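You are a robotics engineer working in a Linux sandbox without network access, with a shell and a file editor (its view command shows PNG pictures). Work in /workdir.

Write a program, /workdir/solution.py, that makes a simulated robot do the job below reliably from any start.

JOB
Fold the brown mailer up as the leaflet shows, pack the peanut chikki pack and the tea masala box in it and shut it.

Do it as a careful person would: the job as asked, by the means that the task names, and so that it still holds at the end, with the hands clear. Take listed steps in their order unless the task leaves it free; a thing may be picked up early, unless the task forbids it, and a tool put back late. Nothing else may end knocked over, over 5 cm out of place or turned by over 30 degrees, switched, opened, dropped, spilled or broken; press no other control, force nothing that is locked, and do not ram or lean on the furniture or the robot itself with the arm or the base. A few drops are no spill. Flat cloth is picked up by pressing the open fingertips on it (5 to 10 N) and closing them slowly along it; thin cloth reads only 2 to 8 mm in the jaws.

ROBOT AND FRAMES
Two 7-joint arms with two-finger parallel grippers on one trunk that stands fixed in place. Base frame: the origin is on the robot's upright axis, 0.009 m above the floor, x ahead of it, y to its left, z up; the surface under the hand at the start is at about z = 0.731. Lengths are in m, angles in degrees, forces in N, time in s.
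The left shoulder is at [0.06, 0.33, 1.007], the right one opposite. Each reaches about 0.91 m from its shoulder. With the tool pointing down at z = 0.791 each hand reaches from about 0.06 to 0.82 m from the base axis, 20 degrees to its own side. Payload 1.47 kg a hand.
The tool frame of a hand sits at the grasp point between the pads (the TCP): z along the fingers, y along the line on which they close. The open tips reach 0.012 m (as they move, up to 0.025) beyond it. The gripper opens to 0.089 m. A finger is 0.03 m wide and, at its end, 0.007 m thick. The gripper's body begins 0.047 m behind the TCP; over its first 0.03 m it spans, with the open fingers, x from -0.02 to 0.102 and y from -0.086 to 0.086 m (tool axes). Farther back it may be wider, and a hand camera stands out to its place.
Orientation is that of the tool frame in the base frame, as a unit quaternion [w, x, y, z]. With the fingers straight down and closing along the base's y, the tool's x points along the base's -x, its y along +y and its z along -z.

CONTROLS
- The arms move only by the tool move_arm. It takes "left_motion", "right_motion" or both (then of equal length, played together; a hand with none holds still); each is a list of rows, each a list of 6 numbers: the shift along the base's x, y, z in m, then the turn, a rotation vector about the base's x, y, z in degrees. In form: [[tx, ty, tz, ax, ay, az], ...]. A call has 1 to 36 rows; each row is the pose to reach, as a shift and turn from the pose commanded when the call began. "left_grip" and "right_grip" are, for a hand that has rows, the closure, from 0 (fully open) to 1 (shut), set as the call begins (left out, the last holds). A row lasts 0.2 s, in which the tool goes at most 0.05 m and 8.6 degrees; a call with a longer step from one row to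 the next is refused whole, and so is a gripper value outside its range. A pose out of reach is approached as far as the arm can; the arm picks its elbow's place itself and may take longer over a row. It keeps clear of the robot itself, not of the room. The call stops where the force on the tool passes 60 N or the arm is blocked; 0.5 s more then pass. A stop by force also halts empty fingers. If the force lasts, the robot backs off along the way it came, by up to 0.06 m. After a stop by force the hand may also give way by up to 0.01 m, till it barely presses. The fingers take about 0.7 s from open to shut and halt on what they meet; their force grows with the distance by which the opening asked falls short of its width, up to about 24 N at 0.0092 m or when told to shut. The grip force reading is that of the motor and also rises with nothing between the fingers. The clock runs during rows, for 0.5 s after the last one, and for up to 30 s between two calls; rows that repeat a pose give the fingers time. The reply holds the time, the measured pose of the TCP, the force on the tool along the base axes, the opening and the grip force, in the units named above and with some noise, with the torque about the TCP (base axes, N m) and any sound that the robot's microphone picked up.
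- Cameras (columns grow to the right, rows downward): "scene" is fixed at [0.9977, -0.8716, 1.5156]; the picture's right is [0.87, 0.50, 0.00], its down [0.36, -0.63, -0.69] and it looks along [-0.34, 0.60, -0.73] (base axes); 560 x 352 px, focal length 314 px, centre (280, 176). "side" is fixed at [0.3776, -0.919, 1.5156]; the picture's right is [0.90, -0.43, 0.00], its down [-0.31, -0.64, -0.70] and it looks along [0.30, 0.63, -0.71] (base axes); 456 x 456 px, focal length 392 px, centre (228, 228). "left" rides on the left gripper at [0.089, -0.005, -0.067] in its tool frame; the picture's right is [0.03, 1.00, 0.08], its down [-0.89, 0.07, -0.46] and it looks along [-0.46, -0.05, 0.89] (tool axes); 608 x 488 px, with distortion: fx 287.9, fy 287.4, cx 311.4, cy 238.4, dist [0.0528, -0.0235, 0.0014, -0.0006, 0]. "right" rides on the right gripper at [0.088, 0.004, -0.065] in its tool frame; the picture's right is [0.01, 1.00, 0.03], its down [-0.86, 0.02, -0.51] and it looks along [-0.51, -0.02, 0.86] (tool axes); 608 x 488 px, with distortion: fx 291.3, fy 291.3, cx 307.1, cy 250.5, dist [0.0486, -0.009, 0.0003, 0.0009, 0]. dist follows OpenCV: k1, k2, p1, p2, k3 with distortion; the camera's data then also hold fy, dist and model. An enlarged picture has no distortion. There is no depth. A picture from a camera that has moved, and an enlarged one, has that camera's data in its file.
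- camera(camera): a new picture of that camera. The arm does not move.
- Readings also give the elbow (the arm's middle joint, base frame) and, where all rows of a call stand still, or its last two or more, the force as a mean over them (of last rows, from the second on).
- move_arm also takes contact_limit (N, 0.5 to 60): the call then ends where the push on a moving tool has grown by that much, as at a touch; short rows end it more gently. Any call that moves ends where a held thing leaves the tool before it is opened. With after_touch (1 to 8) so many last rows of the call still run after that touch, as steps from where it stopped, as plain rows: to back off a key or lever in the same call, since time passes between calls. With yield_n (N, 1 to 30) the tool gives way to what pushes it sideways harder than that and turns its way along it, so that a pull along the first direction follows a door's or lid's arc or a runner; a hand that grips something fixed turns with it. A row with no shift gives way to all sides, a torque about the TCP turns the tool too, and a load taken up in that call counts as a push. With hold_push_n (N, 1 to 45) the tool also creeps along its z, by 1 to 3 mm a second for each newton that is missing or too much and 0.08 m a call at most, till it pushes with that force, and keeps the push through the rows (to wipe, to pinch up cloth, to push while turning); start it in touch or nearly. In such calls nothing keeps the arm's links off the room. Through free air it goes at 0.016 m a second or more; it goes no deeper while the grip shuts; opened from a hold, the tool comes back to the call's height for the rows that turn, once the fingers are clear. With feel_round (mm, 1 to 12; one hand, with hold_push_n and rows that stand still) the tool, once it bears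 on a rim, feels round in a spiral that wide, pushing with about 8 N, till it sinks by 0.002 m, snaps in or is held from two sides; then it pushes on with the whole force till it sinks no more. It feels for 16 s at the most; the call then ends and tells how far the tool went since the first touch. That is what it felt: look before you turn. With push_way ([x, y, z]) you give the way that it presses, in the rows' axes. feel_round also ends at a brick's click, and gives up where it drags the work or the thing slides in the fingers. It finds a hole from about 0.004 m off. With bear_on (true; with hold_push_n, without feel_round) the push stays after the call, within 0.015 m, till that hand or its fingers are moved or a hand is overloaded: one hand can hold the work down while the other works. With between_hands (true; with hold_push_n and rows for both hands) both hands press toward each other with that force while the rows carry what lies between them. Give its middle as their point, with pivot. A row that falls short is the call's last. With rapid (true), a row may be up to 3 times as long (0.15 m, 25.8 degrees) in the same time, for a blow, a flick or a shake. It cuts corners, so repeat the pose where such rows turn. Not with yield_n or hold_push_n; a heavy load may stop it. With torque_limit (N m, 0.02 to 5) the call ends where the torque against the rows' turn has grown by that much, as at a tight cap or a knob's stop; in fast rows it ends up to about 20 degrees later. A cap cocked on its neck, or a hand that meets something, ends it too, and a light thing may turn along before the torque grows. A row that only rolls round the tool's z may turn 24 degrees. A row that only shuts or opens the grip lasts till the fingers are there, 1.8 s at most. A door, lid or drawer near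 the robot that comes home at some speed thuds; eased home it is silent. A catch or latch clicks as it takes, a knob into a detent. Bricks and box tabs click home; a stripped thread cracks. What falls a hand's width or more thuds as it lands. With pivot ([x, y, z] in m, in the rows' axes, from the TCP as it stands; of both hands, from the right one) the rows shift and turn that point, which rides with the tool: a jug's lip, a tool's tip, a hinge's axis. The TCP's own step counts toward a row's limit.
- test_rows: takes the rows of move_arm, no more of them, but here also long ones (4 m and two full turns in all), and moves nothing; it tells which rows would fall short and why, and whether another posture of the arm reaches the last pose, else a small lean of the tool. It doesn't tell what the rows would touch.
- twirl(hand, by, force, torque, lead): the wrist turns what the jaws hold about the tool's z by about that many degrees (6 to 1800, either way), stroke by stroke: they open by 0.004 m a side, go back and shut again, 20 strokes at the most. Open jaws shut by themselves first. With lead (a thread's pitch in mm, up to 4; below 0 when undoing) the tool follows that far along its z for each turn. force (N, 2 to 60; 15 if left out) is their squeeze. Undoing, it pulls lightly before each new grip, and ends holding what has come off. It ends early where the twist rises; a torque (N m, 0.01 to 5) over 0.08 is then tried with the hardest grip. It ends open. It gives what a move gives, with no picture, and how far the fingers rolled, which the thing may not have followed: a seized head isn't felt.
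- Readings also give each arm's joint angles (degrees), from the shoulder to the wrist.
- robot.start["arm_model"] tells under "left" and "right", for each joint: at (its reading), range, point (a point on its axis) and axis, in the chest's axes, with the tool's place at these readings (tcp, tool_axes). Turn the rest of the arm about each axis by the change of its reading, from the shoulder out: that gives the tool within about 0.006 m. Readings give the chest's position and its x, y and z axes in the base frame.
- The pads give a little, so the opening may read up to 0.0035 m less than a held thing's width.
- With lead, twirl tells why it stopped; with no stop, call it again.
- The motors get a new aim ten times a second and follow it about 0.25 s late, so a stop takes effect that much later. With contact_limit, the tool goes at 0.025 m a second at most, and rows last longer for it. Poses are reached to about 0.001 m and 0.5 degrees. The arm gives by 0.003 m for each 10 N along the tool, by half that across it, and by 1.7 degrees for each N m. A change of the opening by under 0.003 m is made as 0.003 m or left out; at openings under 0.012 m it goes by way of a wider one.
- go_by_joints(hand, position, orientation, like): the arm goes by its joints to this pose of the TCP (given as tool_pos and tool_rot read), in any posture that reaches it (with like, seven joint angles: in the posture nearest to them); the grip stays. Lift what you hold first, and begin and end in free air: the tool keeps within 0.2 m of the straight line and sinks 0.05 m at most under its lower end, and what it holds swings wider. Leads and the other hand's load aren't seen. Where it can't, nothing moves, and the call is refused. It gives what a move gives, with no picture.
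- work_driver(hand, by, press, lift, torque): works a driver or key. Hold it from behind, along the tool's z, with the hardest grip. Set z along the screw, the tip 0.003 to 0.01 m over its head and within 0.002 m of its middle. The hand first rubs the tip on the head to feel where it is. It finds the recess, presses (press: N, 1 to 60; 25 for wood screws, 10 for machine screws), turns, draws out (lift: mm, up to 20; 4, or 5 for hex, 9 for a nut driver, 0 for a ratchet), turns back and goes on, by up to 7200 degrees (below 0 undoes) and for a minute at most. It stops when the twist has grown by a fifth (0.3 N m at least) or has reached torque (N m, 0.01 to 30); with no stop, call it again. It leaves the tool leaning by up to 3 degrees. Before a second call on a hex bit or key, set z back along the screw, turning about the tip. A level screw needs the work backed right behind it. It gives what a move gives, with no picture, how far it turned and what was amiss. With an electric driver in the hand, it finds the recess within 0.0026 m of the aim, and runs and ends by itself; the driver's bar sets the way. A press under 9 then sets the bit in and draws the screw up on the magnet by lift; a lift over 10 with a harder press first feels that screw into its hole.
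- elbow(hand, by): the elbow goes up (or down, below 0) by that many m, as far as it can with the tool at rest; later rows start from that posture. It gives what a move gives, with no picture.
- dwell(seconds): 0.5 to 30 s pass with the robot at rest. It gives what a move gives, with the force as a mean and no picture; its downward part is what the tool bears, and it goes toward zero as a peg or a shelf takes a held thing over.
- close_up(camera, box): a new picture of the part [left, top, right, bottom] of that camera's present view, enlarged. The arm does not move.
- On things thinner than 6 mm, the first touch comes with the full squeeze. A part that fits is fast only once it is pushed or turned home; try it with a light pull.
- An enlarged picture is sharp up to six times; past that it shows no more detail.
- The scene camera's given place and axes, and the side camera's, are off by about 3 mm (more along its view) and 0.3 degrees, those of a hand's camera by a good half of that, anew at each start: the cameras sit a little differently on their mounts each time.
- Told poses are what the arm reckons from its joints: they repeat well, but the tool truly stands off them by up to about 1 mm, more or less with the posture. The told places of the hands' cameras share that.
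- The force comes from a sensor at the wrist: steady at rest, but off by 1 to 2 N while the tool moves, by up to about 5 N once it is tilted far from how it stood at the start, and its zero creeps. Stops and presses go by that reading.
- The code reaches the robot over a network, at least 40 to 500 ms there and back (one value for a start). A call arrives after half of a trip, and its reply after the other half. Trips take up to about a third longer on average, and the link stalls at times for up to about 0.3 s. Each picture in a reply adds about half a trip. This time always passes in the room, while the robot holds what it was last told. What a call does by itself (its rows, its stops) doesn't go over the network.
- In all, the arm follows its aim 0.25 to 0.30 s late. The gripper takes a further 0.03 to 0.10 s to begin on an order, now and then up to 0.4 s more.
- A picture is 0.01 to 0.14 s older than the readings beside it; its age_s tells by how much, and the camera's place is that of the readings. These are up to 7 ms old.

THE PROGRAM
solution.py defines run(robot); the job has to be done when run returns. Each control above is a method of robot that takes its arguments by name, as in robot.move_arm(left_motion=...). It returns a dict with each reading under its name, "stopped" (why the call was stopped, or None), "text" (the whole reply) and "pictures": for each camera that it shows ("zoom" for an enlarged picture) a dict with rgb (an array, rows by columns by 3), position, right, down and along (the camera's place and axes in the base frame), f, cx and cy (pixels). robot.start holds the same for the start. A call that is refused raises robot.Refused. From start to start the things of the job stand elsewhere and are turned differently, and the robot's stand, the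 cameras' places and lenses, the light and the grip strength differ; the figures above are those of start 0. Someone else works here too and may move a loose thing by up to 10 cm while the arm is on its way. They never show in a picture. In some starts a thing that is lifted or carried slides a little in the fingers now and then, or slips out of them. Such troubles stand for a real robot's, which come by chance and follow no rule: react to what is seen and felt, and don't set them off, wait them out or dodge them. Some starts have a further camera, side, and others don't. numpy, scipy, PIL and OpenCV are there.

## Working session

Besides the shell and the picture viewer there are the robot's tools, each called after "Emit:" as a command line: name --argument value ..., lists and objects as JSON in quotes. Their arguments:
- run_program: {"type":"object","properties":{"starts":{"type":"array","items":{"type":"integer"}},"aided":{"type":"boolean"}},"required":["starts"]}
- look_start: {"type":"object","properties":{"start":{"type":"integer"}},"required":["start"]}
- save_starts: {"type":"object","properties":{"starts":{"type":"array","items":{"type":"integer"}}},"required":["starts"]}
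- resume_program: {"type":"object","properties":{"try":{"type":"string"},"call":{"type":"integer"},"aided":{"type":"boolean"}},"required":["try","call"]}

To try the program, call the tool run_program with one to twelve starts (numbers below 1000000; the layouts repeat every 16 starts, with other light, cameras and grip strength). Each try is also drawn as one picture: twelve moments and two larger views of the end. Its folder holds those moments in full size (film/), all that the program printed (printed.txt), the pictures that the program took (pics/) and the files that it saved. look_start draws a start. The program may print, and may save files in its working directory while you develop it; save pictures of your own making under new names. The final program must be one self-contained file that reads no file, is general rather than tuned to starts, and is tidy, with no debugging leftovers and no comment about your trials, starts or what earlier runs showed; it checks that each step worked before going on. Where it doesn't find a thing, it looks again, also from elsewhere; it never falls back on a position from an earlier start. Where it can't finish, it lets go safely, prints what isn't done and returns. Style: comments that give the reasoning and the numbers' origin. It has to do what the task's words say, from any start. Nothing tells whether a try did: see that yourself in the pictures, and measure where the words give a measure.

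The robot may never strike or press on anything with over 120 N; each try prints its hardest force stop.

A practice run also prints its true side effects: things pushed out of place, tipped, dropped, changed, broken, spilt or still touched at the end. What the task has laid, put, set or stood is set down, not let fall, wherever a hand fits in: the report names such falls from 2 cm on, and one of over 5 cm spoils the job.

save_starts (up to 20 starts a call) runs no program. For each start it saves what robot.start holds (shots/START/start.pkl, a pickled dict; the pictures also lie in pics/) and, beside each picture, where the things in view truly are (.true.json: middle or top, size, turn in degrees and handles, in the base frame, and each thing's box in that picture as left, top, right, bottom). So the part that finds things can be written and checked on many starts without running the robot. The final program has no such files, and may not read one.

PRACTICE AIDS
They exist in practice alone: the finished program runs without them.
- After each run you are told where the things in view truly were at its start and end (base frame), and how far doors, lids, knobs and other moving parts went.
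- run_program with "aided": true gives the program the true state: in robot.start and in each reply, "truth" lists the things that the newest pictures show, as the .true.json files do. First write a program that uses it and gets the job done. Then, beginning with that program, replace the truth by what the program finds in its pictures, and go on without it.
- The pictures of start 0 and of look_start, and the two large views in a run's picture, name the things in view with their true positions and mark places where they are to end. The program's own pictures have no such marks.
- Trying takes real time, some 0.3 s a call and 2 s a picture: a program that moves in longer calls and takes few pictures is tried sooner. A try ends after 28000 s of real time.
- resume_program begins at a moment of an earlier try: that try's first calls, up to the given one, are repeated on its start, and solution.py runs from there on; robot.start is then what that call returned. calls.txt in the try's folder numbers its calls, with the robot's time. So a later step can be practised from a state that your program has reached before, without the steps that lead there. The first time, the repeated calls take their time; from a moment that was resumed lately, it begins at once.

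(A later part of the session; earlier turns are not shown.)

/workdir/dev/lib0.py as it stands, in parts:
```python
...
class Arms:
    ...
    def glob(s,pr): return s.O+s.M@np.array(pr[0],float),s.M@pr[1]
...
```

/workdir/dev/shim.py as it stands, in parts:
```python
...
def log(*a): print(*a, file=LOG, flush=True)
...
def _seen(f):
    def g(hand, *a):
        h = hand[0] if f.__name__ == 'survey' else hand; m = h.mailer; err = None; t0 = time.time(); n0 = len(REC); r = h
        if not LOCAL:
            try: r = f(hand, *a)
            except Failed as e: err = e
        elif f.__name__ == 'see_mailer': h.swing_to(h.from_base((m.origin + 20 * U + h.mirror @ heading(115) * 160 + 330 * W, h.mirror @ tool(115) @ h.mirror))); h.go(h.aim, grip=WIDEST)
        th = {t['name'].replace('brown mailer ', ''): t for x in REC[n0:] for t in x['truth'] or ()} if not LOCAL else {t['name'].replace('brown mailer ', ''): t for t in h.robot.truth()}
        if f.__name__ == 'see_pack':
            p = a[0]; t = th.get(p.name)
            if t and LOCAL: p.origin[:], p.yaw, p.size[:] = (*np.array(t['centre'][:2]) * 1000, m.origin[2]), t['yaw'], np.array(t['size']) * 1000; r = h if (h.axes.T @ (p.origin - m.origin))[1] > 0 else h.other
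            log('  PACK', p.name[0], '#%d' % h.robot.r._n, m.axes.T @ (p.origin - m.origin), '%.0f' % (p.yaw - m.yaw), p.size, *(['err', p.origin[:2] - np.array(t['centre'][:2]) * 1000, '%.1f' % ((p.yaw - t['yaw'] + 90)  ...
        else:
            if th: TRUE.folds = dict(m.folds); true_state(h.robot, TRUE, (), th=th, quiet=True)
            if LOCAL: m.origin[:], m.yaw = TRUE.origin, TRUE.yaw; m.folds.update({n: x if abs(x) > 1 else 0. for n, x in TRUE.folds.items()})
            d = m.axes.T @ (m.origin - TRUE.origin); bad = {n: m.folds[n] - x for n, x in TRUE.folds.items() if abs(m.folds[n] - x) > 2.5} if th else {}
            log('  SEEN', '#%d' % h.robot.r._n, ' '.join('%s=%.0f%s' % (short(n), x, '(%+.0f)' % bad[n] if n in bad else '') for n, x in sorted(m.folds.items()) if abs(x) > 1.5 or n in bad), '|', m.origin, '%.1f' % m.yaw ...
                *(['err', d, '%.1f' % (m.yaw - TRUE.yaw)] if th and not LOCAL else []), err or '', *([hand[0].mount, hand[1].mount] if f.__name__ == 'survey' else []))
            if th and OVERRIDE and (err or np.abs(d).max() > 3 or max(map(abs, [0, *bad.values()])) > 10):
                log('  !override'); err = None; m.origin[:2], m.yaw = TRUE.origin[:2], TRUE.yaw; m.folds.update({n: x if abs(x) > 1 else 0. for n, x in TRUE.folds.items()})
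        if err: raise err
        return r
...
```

```bash
cd /workdir && grep -E "SEEN|PACK|override|stopp|blocked|poor|click|\['" runs/036_start5/log.txt | cut -c1-260
```

```text
#29  survey r [ 0.  29.7 24.3] F [-0.4 -0.2  0.3] o0 ["stopped in row 12 (right hand): the force on the tool changed by as much as was asked; the commanded pose now lies on the row's line, as far along as the tool got"] 
  SEEN #31  | [614.3 -14.1 749.4] -25.0 err [ 0.1 -0.  -0.1] 0.1  [ 0.5 -2.4 -2.5  0.1 -0.1  0.2] [ 0.1 -3.9 -1.7  0.1  0.1 -0.1]
  PACK p #35 [ 147.2 -184.5    0. ] 99 [82.7 38.1 18.5] err [-0.4 -0.6] -0.2 [-0.3 -0.9  0.5] 
  PACK p #46 [ 160.2 -308.8   -0. ] 99 [82.6 38.2 18. ] err [-0.3  0.3] -0.2 [-0.4 -0.8  0. ] 
  PACK t #49 [-159.2  193.5    0. ] 113 [82.1 46.5 18.3] err [-0.1  2.6] -0.2 [-1.9 -0.5 -3.7] 
  PACK t #60 [-37.2 308.6   0. ] 113 [80.9 43.5 20.9] err [ 2.2 -0.8] -0.0 [-3.1 -3.5 -1.1] 
  SEEN #68  | [613.7 -14.9 749.4] -24.9 err [-0.1 -0.9 -0.1] 0.1 
  SEEN #97 bw=61 rbe=2 rlw=28 | [597.   -9.  749.4] -5.6 err [-0.3 -1.  -0.1] 0.1 
  SEEN #109 bw=71 rbe=3(+3) rlw=4 | [599.2  -7.5 749.4] -4.2 err [-0.7 -0.7 -0.1] 0.0 
  SEEN #119 bw=71 rbe=2 rlw=4 | [597.3  -7.  749.4] -4.1 err [-0.7 -0.9 -0.1] 0.1 
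  SEEN #144 bw=70 fw=75 rbe=2 rlw=4 | [599.1  -7.6 749.4] -2.8 err [-0.8 -1.  -0.1] 0.1 
  SEEN #153 bw=60 fw=75 l=-2 rbe=90 rlw=4 | [598.8  -7.3 749.4] -2.8 err [-1.1 -0.8 -0.1] 0.1 
  SEEN #162 bw=59 fw=65 rbe=91 rfe=90 rlw=4 | [599.   -7.4 749.4] -2.8 err [-0.9 -0.9 -0.1] 0.1 
  SEEN #174 bw=59 fw=65 lbe=3 llw=4 rbe=91 rfe=90 | [598.8  -4.9 749.4] -3.1 err [-0.4  1.2 -0.1] -0.1 
  SEEN #183 bw=60 fw=65 lbe=90(-3) llw=4 rbe=91 rfe=90 | [599.   -5.3 749.4] -3.1 err [-0.2  0.8 -0.1] -0.1 
#184 swing_to enter<fold_front_ear l [-129.8  260.3  229.9] F [ 0.5 -0.5 -0.4] o89 ['poor reach 6 [-62. -21.  64. 123.  20.  68.  -5.]'] 
  SEEN #192 bw=60 fw=63 lbe=90(-3) lfe=90(-4) llw=4 rbe=91 rfe=90 | [599.3  -5.5 749.4] -3.1 err [ 0.1  0.6 -0.1] -0.1 
  SEEN #209 bw=60 fw=62 lbe=90(-3) lfe=90(-4) liw=15 llw=4 low=57 lwt=31 rbe=91 rfe=90 | [599.8  -5.7 749.4] -3.0 err [ 0.7  0.5 -0.1] 0.0 
  SEEN #229 bw=87 fw=81 lbe=90 lfe=90(-4) liw=16 low=55 lwt=24 rbe=92 rfe=90 rlw=2 | [599.2  -6.2 749.4] -2.8 err [ 0.3 -1.1 -0.1] 0.1 
#250  bear l [-2.5 93.7 36.8] F [ 2.6 -1.9  2.8] o10 ['heard: click, click', 'stopped in row 5 (left hand): the force on the tool passed its limit at 80 N (the readings are from after the stop); the commanded pose is now the measured one'] 
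  SEEN #258 bw=90 fw=84(-3) lbe=90 lfe=90 liw=91(+3) llw=2 low=87 lwt=98(+7) rbe=93 rfe=90 rlw=3 | [600.6  -5.6 749.4] -2.7 err [-0.2 -1.7 -0.1] 0.0 
  SEEN #271 bw=90 fw=88 lbe=90 lfe=90 liw=91(+3) llw=2 low=87(-3) lwt=98(+7) rbe=93(+4) rfe=90 rlw=3 | [597.1  -3.2 749.4] -2.6 err [-0.8 -1.3 -0.1] 0.6 
  SEEN #288 bw=90 fw=88 lbe=90 lfe=90 liw=91(+3) llw=2 low=87(-3) lwt=98(+7) rbe=93(+4) rfe=90 riw=13 rlw=3 row=48 rwt=42 | [597.7  -2.4 749.4] -3.0 err [-0.3 -0.5 -0.1] 0.2 
#306  bear r [-3.9 89.7 37.1] F [ 5.5 -4.3 33.7] o10 ['heard: click, click'] 
  SEEN #314 bw=90 fw=89 lbe=90 lfe=90 liw=91(+3) llw=2 low=87(-3) lwt=98(+7) rbe=93(+3) rfe=90 riw=93(+5) rlw=3 row=89 rwt=87 | [597.3  -2.3 749.4] -3.4 err [-0.1 -0.5 -0.1] 0.0 
  SEEN #320 bw=90 fw=89 lbe=90 lfe=90 liw=91(+3) low=90 lwt=97(+7) rbe=93 rfe=90 riw=93 rlw=2 row=89 rwt=87(-4) | [596.1  -1.6 749.4] -3.2 err [-0.2 -0.6 -0.1] 0.2 
  PACK p #323 [  52.4 -357.9    0. ] 77 [82.7 38.2 18. ] err [-0.3  0.1] -0.3 [-0.3 -0.8 -0. ] 
  SEEN #341 bw=90 fw=89 lbe=90 lfe=90 liw=91 low=90 lwt=97(+6) rbe=93 rfe=90 riw=93(+5) rlw=2 row=90 rwt=87(-4) | [600.6  -0.7 749.4] -4.1 err [ 0.6  0.2 -0.1] 0.1 
  PACK t #344 [ 89.9 289.1   0. ] 92 [80.8 43.5 21.1] err [ 2.  -0.7] -0.0 [-3.2 -3.5 -0.9] 
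  SEEN #360 bw=90 fw=89 lbe=90 lfe=90 liw=91 low=90 lwt=97(+6) rbe=93 rfe=90 riw=93(+5) rlw=2 row=89 rwt=87(-4) | [606.5  -3.3 749.4] -1.1 err [ 0.5 -0.3 -0.1] 0.1 
  SEEN #367 bw=90 fw=88 lbe=90 lfe=90 liw=91 low=90 lwt=96(+6) rbe=93 rfe=90 riw=93(+5) rlw=2 row=89 rwt=87(-4) | [606.1  -3.5 749.4] -1.1 err [ 0.  -0.8 -0.1] 0.1 
  SEEN #379 bw=89 fw=87(-3) lbe=90 lfe=90 liw=91 llw=3(+3) low=90 lwt=96(+6) rbe=93 rfe=90 riw=93(+5) rlw=-3 row=89 rwt=87(-4) tf=63 | [606.6  -3.3 749.4] -0.9 err [ 0.5 -0.5 -0.1] 0.3 
  SEEN #388 bw=88 fw=87 lbe=90 lfe=90 liw=91 llw=3(+3) low=90 lwt=96(+6) rbe=93 rfe=90 riw=93(+5) rlw=90 row=90 rwt=87(-4) tf=63 | [606.8  -3.5 749.4] -0.7 err [-0.1 -0.7 -0.1] 0.1 
  SEEN #399 bw=88 fw=87 lbe=90 lfe=90 liw=91 llw=3 low=89 lwt=96(+6) rbe=93(+3) rfe=90 riw=93(+5) rlw=90 row=90 rwt=87(-4) tf=62 | [607.1  -1.8 749.4] -0.6 err [ 0.9  0.8 -0.1] -0.4 
  SEEN #408 bw=89 fw=87 lbe=90 lfe=90 liw=91 llw=90 low=90 lwt=96(+6) rbe=93(+3) rfe=90 riw=93(+5) rlw=90 row=90 rwt=87(-4) tf=63 | [607.5  -2.2 749.4] -0.9 err [ 0.5  0.7 -0.1] -0.4 
  SEEN #421 bw=89 fw=89 lbe=90 lfe=90 liw=91 llw=90 low=90 lwt=96(+6) rbe=93(+3) rfe=89 riw=93(+6) rlw=90 row=90 rwt=87(-7) tf=63 | [607.4  -2.  749.4] -1.0 err [ 0.6  1.2 -0.1] 0.1 
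  SEEN #432 bw=92 fw=89 lbe=90 lfe=90 liw=91 llw=90 low=90 lwt=97(+6) l=88 rbe=93(+3) rfe=89 riw=93(+6) rlw=90 row=90 rwt=87(-7) tf=88 | [607.4  -2.4 749.4] -1.0 err [ 0.5  0.7 -0.1] 0.2 
```

View /workdir/runs/036_start5/film.png

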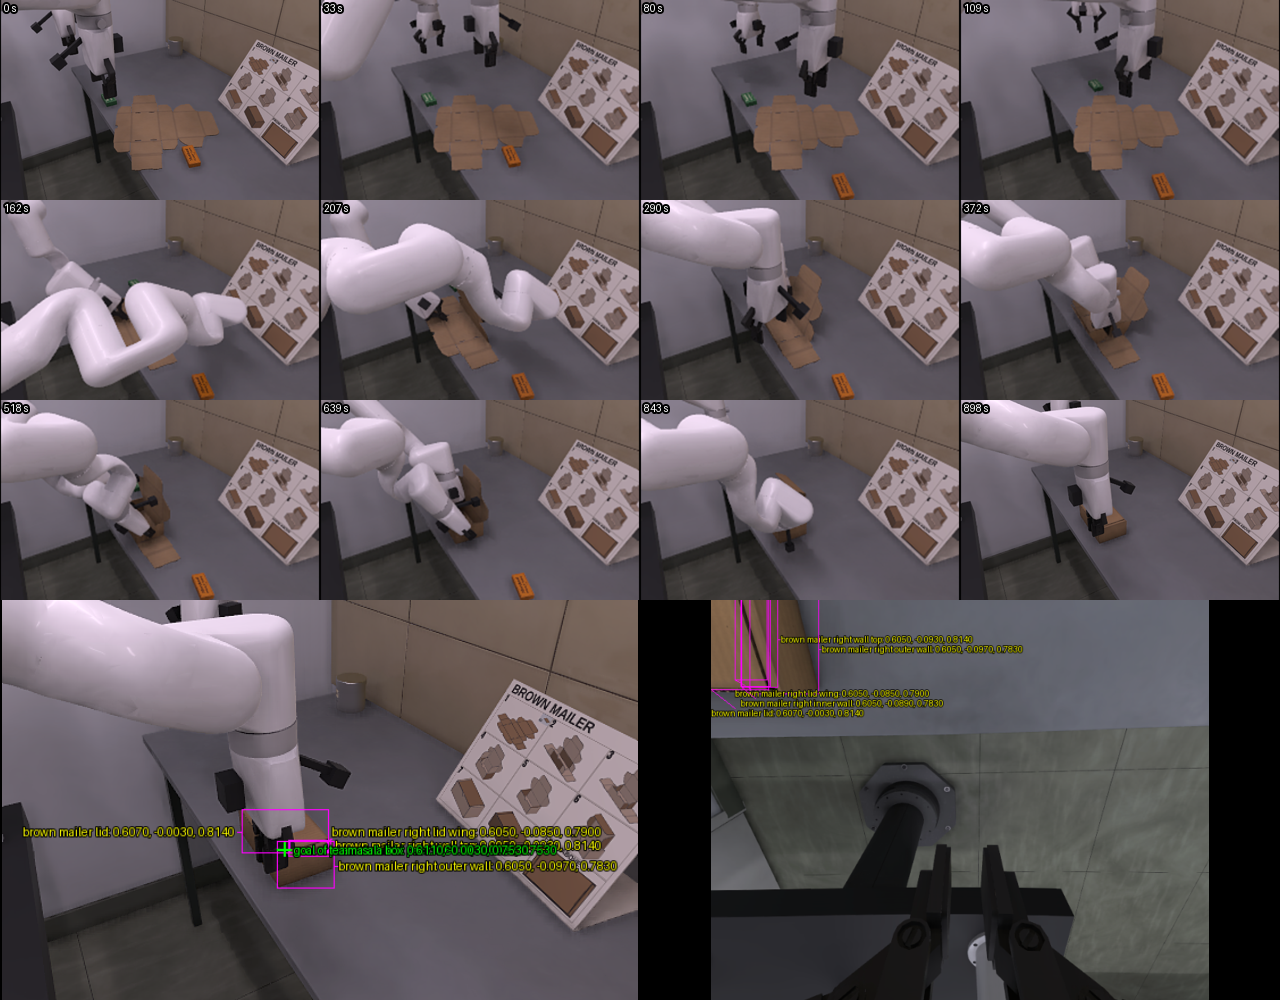

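```bash
cd /workdir && cat > dev/rs.py <<'EOF'
# rs.py RUN... : compact summary of real logs
import sys,re,glob
import numpy as np
for pat in sys.argv[1:]:
  for d in sorted(glob.glob('/workdir/runs/%s*'%pat)):
    print('==',d.split('/')[-1]); errs=[]; prev={}; line=[]
    for l in open(d+'/log.txt'):
        l=l.rstrip()
        if 'SEEN' in l:
            m=re.search(r'err \[(.*?)\] (\S+)',l)
            if m: errs.append([*map(float,m[1].split()),float(m[2])])
            f={a:(float(b),c) for a,b,c in re.findall(r'(\w+)=(-?\d+)(\(\S+\))?',l)}
            ch=['%s=%.0f%s'%(k,*v) for k,v in f.items() if abs(v[0]-prev.get(k,(0,))[0])>7]; prev=f
            if ch: line.append(l.split()[1]+' '+' '.join(ch))
            if 'should' in l or 'not ' in l: print(l[:40], l[-60:])
        elif 'PACK' in l or 'override' in l or 'NOTE' in l: print(re.sub(' +',' ',l)[:170])
        elif "['" in l or '["' in l:
            if 'survey' in l and 'asked' in l: continue
            l=re.sub(r'; the commanded.*|\(the readings.*| \((left|right) hand\)|the force on the tool |changed by as much as was ','',l)
            print(re.sub(' +',' ',l)[:190])
    print(' | '.join(line))
    if errs: print('max err',np.abs(errs).max(axis=0).round(1))
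EOF
python3 dev/rs.py 036_start14 036_start15 036_start18
```

```text
== 036_start14
 PACK p #34 [-26.5 283.5 0. ] 108 [80.5 38.2 18.1] err [-1. 2.6] -0.3 [-4.5 -1.8 1.1]
 PACK p #45 [ 80. 279.8 0. ] 108 [81.2 38.8 16.8] err [-0.5 2.5] -0.3 [-3.8 -1.2 -0.2]
 PACK t #49 [ 34.6 -292.3 0. ] 87 [75. 41.8 19.2] err [-1.1 -0.6] -0.3 [-1. -1.2 0.2]
 PACK t #60 [ 59.7 -309.9 0. ] 87 [75. 41.8 19.3] err [-0.6 -0.5] 0.3 [-1. -1.2 0.3]
#81 swing_to enter<holding r [-130. 259.8 230.4] F [-0.1 -0.2 0. ] o0 ['poor reach -0 [-32. -21. 38. 132. 14. 65. 95.]']
#246 bear r [-4.3 93.4 37.2] F [ 0.6 -3. 6.2] o10 ['heard: click, click', 'stopped in row 7: passed its limit at 75 N 
 !override
#299 bear l [-3.4 90. 38.1] F [ 5.2 -3.1 30.2] o10 ['heard: click, click']
 PACK p #315 [ 71.9 298.7 0. ] 111 [81.2 38.8 16.6] err [-0.4 2.9] -0.3 [-3.8 -1.2 -0.4]
 PACK t #336 [ 74.7 -290.2 0. ] 89 [75.1 41.8 19.1] err [-0.5 -0.3] 0.3 [-0.9 -1.2 0.1]
#95 bw=61 llw=29 | #107 bw=72 llw=3 | #142 fw=76 | #151 bw=62 lbe=90 | #160 fw=67 lfe=90 | #180 rbe=90(-3) | #189 rfe=90(-5) | #205 riw=15 row=57 rwt=31 | #225 bw=86 fw=82 | #254 riw=103(+13) row=89 rwt=85(-4) | #266 riw=90 | #282 liw=13 low=49 lwt=42 | #306 liw=93(+5) low=89 lwt=87 | #371 tf=63 | #380 llw=90 | #400 rlw=89 | #423 l=88 tf=88
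max err [1.  2.5 1.1 0.4]
== 036_start15
 PACK p #38 [-208.7 242. -0. ] 139 [87.9 39.1 18.1] err [-0.2 1.4] -0.2 [-1.1 -1.9 0.1]
 PACK t #41 [ 200.4 -190.7 0. ] 134 [79.8 44.2 19.6] err [-0.4 0.1] 0.1 [-0.2 -0.8 -0.4]
 PACK t #52 [ 279.2 -310.6 0. ] 134 [79.7 44.4 19.8] err [-1.3 0.3] 0.1 [-0.3 -0.6 -0.2]
#115 swing_to enter<prise r [-129.5 260. 229.8] F [-0.6 -0.5 -0.2] o89 ['poor reach 10 [-48. -53. 58. 134. 42. 84. 101.]']
#242 bear l [-3. 90. 36.4] F [ 1. -0.8 43.2] o11 ['heard: click, click']
#303 bear r [-4.6 89.9 35.9] F [-0.3 -3.4 34.2] o11 ['heard: click, click']
 PACK p #321 [-97.2 318.9 0. ] 117 [87.9 38.1 14.8] err [1.1 2.9] -0.2 [-1.1 -2.9 -3.2]
#322 swing_to enter<pick_up l [-130.4 260.1 229.2] F [ 0.3 0. -0.3] o89 ['poor reach 6 [-71. 14. 77. 110. -15. 67. -72.]']
 PACK t #341 [ 142.2 -379.5 0. ] 112 [79.3 44.3 20.4] err [-1.2 0.4] 0.1 [-0.7 -0.7 0.4]
#347 pack_in<run r [ 12.8 -31.3 36.9] F [ 0.3 -0.3 0.1] o44 ["stopped in row 3: asked
#377 swing_to enter<fold_wing r [-130.7 260.6 229.6] F [-0.9 -0.6 -0.5] o89 ['poor reach 9 [ 60. -25. -28. 136. -13. 67. 150.]']
#92 bw=61 rlw=27 | #104 bw=70 rlw=4 | #139 fw=74 | #148 bw=61 rbe=90 | #157 fw=65 rfe=90 | #178 lbe=90 | #187 lfe=90(-4) | #203 liw=20 low=55 lwt=28 | #223 bw=85 fw=85(+4) | #250 liw=93(+6) low=90 lwt=87(-6) | #284 riw=15 row=50 rwt=36 | #311 riw=93(+6) row=89 rwt=87 | #376 tf=62 | #385 rlw=89 | #405 llw=90 | #429 l=86(-4) tf=89
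max err [2.7 1.2 0.6 0.9]
== 036_start18
 PACK p #39 [ 96.2 -254.9 -0. ] 89 [85.4 40.1 18.3] err [-0. 0.3] 0.2 [-2.6 -0.9 0.3]
 PACK p #50 [ 119.7 -309.2 0. ] 90 [86.6 40.1 18.6] err [-0.6 0.5] 0.6 [-1.4 -0.9 0.6]
 PACK t #53 [123.9 277. 0. ] 112 [79.8 44.6 20.1] err [0.1 0.9] 0.1 [-1.2 -0.4 0.1]
 PACK t #63 [194.3 224.5 0. ] 113 [80. 44.4 20.1] err [-0.4 1.4] -0.2 [-1. -0.6 0.1]
#64 swing_to enter<pick_up l [-130.5 259.8 229.9] F [-0.2 -0.1 -0.2] o89 ['poor reach -70 [ -5. -16. -4. 131. -1. 65. -79.]']
#65 enter<pick_up l [167.7 223.8 182.1] F [0.1 0.1 0. ] o74 ['left hand out of reach, approached as far as the arm can: row 9 (row 9: the arm is stretched; short by 0.029 m and 1.0 degrees)'
#66 pick_up<clear_away l [188.1 221.2 57.3] F [-0.1 -0.2 -0.1] o74 ['left hand out of reach, approached as far as the arm can: row 4 (row 4: the arm is stretched; short by 0.03 m and 0.0 deg
#67 pick_up<clear_away l [189.3 221.7 47.9] F [-0.2 0.2 -0.3] o40 ['left hand out of reach, approached as far as the arm can: row 1 (row 1: the arm is stretched; short by 0.02 m and 0.0 degr
#69 leave<pick_up l [188.7 221.9 60. ] F [-0.3 -0.2 -0.2] o75 ['left hand out of reach, approached as far as the arm can: row 1 (row 1: the arm is stretched; short by 0.019 m and 0.0 degrees
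 PACK t #73 [194.6 224.7 0. ] 113 [80. 44.4 20.3] err [-0.1 0.6] -0.1 [-1. -0.6 0.3]
#74 swing_to enter<pick_up l [-130.6 260.6 230.2] F [ 0. -0.3 -0.1] o89 ['poor reach -67 [ -5. -16. -4. 131. -1. 65. -79.]']
#75 enter<pick_up l [167.7 224.2 182.9] F [ 0. -0.4 -0.1] o75 ['left hand out of reach, approached as far as the arm can: row 9 (row 9: the arm is stretched; short by 0.029 m and 1.0 degrees
#76 pick_up<clear_away l [187.3 222.7 67.8] F [-0.4 0.1 0.3] o75 ['left hand out of reach, approached as far as the arm can: row 4 (row 4: the arm is stretched; short by 0.039 m and 0.0 degr
#77 pick_up<clear_away l [189.5 221.7 47.5] F [-0.3 0.3 0. ] o39 ['left hand out of reach, approached as far as the arm can: row 2 (row 2: the arm is stretched; short by 0.021 m and 1.0 degr
#79 leave<pick_up l [188.7 221.2 62.8] F [-0. 0.4 -0.3] o75 ['left hand out of reach, approached as far as the arm can: row 1 (row 1: the arm is stretched; short by 0.018 m and 0.0 degrees)'
 PACK t #83 [195.2 224.8 0. ] 113 [80. 44.4 20.3] err [0.5 1.6] 0.1 [-1. -0.6 0.3]
#84 swing_to enter<pick_up l [-130.5 260. 229.8] F [-0.3 0.2 -0.1] o89 ['poor reach -62 [ -5. -16. -4. 131. -1. 65. -79.]']
#85 enter<pick_up l [167.4 224.6 182.9] F [-0.4 0.3 0.2] o74 ['left hand out of reach, approached as far as the arm can: row 9 (row 9: the arm is stretched; short by 0.03 m and 1.0 degrees)'
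#86 pick_up<clear_away l [187.5 221.4 67. ] F [ 0.2 0. -0.3] o74 ['left hand out of reach, approached as far as the arm can: row 4 (row 4: the arm is stretched; short by 0.039 m and 0.0 degr
#87 pick_up<clear_away l [187.7 221.5 57.3] F [ 0.1 -0.1 -0.3] o39 ['left hand out of reach, approached as far as the arm can: row 1 (row 1: the arm is stretched; short by 0.03 m and 1.0 deg
#89 leave<pick_up l [186.2 221.2 77.1] F [ 0.3 0.3 -0.3] o74 ['left hand out of reach, approached as far as the arm can: row 1 (row 1: the arm is stretched; short by 0.011 m and 0.0 degrees)
 PACK t #93 [195.2 224.7 0. ] 113 [80. 44.4 20.3] err [0.4 1.5] 0.1 [-1. -0.6 0.3]
#94 swing_to enter<pick_up l [-130.5 260.4 230.3] F [ 0.2 -0.6 -0.1] o89 ['poor reach -62 [ -5. -16. -4. 131. -1. 65. -79.]']
#95 enter<pick_up l [167.2 225. 183.1] F [-0.1 -0. -0.1] o74 ['left hand out of reach, approached as far as the arm can: row 9 (row 9: the arm is stretched; short by 0.03 m and 1.0 degrees)'
#96 pick_up<clear_away l [186.7 221.5 74.1] F [0.2 0.1 0.1] o74 ['left hand out of reach, approached as far as the arm can: row 3 (row 3: the arm is stretched; short by 0.008 m and 0.0 degre
#97 pick_up<clear_away l [187.5 221.6 62.5] F [ 0.1 -0.1 -0.1] o39 ['left hand out of reach, approached as far as the arm can: row 1 (row 1: the arm is stretched; short by 0.012 m and 0.0 de
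#99 leave<pick_up l [187.3 221.2 72. ] F [-0. 0.2 0.1] o74 ['left hand out of reach, approached as far as the arm can: row 1 (row 1: the arm is stretched; short by 0.029 m and 0.0 degrees)']

max err [0.3 0.6 1.6 0.2]
```

```bash
cd /workdir && grep -E "^#(5[3-9]|6[0-3]) " runs/036_start18/log.txt | cut -c1-200; sed -n 52,64p runs/036_start18/calls.txt | cut -c1-200; cat dev/loc.py
```

```text
#56  pick_up<clear_away l [125.  273.4  28.6] F [0.  0.  0.1] o75  
#57  pick_up<clear_away l [125.  273.4  28.8] F [0.1 0.  0. ] o40  
#58  pick_up<clear_away l [125.  273.4  28.8] F [ 0.   0.  -0.1] o75  
#60 swing_to look<see_pack l [ 80.6 186.7 329.4] F [-0.5 -0.   0. ] o75  
#61  look<see_pack l [ 80.6 186.8 329.9] F [-0.3 -0.2 -0.2] o89  
52 92.3 s close_up
53 94.3 s go_by_joints
54 97.5 s move_arm
55 99.1 s move_arm
56 100.9 s move_arm
57 102.1 s move_arm
58 105.0 s move_arm
59 107.3 s go_by_joints
60 108.3 s move_arm
61 108.3 s camera
62 108.5 s close_up
63 111.6 s go_by_joints
64 114.2 s move_arm
"run solution.py in my local sim: loc.py START [film t0 dt n az el] ; options k=v"
import sys,os; sys.path.insert(0,'/workdir/dev'); sys.path.insert(0,'/workdir'); os.makedirs('/tmp/loc%s'%sys.argv[1],exist_ok=True); os.chdir('/tmp/loc%s'%sys.argv[1])
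import sim, solution, traceback
kw={a.split('=')[0]:eval(a.split('=')[1]) for a in sys.argv[2:] if '=' in a}; film=kw.pop('film',None); quiet=kw.pop('q',0); since=kw.pop('since',0)
v=kw.pop('v',1); sim.Robot.eyes=kw.pop('eyes',0); sim.Robot.trace=kw.pop('trace',None); until=kw.pop('until',9999); sim.Robot.opt=kw.pop('opt',{}); r=sim.Robot(int(sys.argv[1]),**kw); r.verbose=v
if 1:
    mv=r.move_arm
    def move(**k):
        if r._n>=until: raise KeyboardInterrupt
        r.film=[r.d.time+film[2]*.5,film[2],str(r._n+1),*film[3:]] if film and film[0]<=r._n+1<=film[1] else None
        return mv(**k)
    r.move_arm=move
try: solution.run(r)
except KeyboardInterrupt: pass
except Exception: traceback.print_exc(limit=-2)
for l in open('log.txt'):
    if l[0]=='#' and (int(l[1:].split()[0])<since or quiet and not any(x in l for x in ('reach','stopped','.knuckle','.body','.cam','.xbox','.stalk','.wrist','.fore','.upper'))): continue
    print(l.rstrip()[:230])
print('t',r.d.time)
if r.frames: r.frames=r.frames[:20]; r.sheet(4)
```

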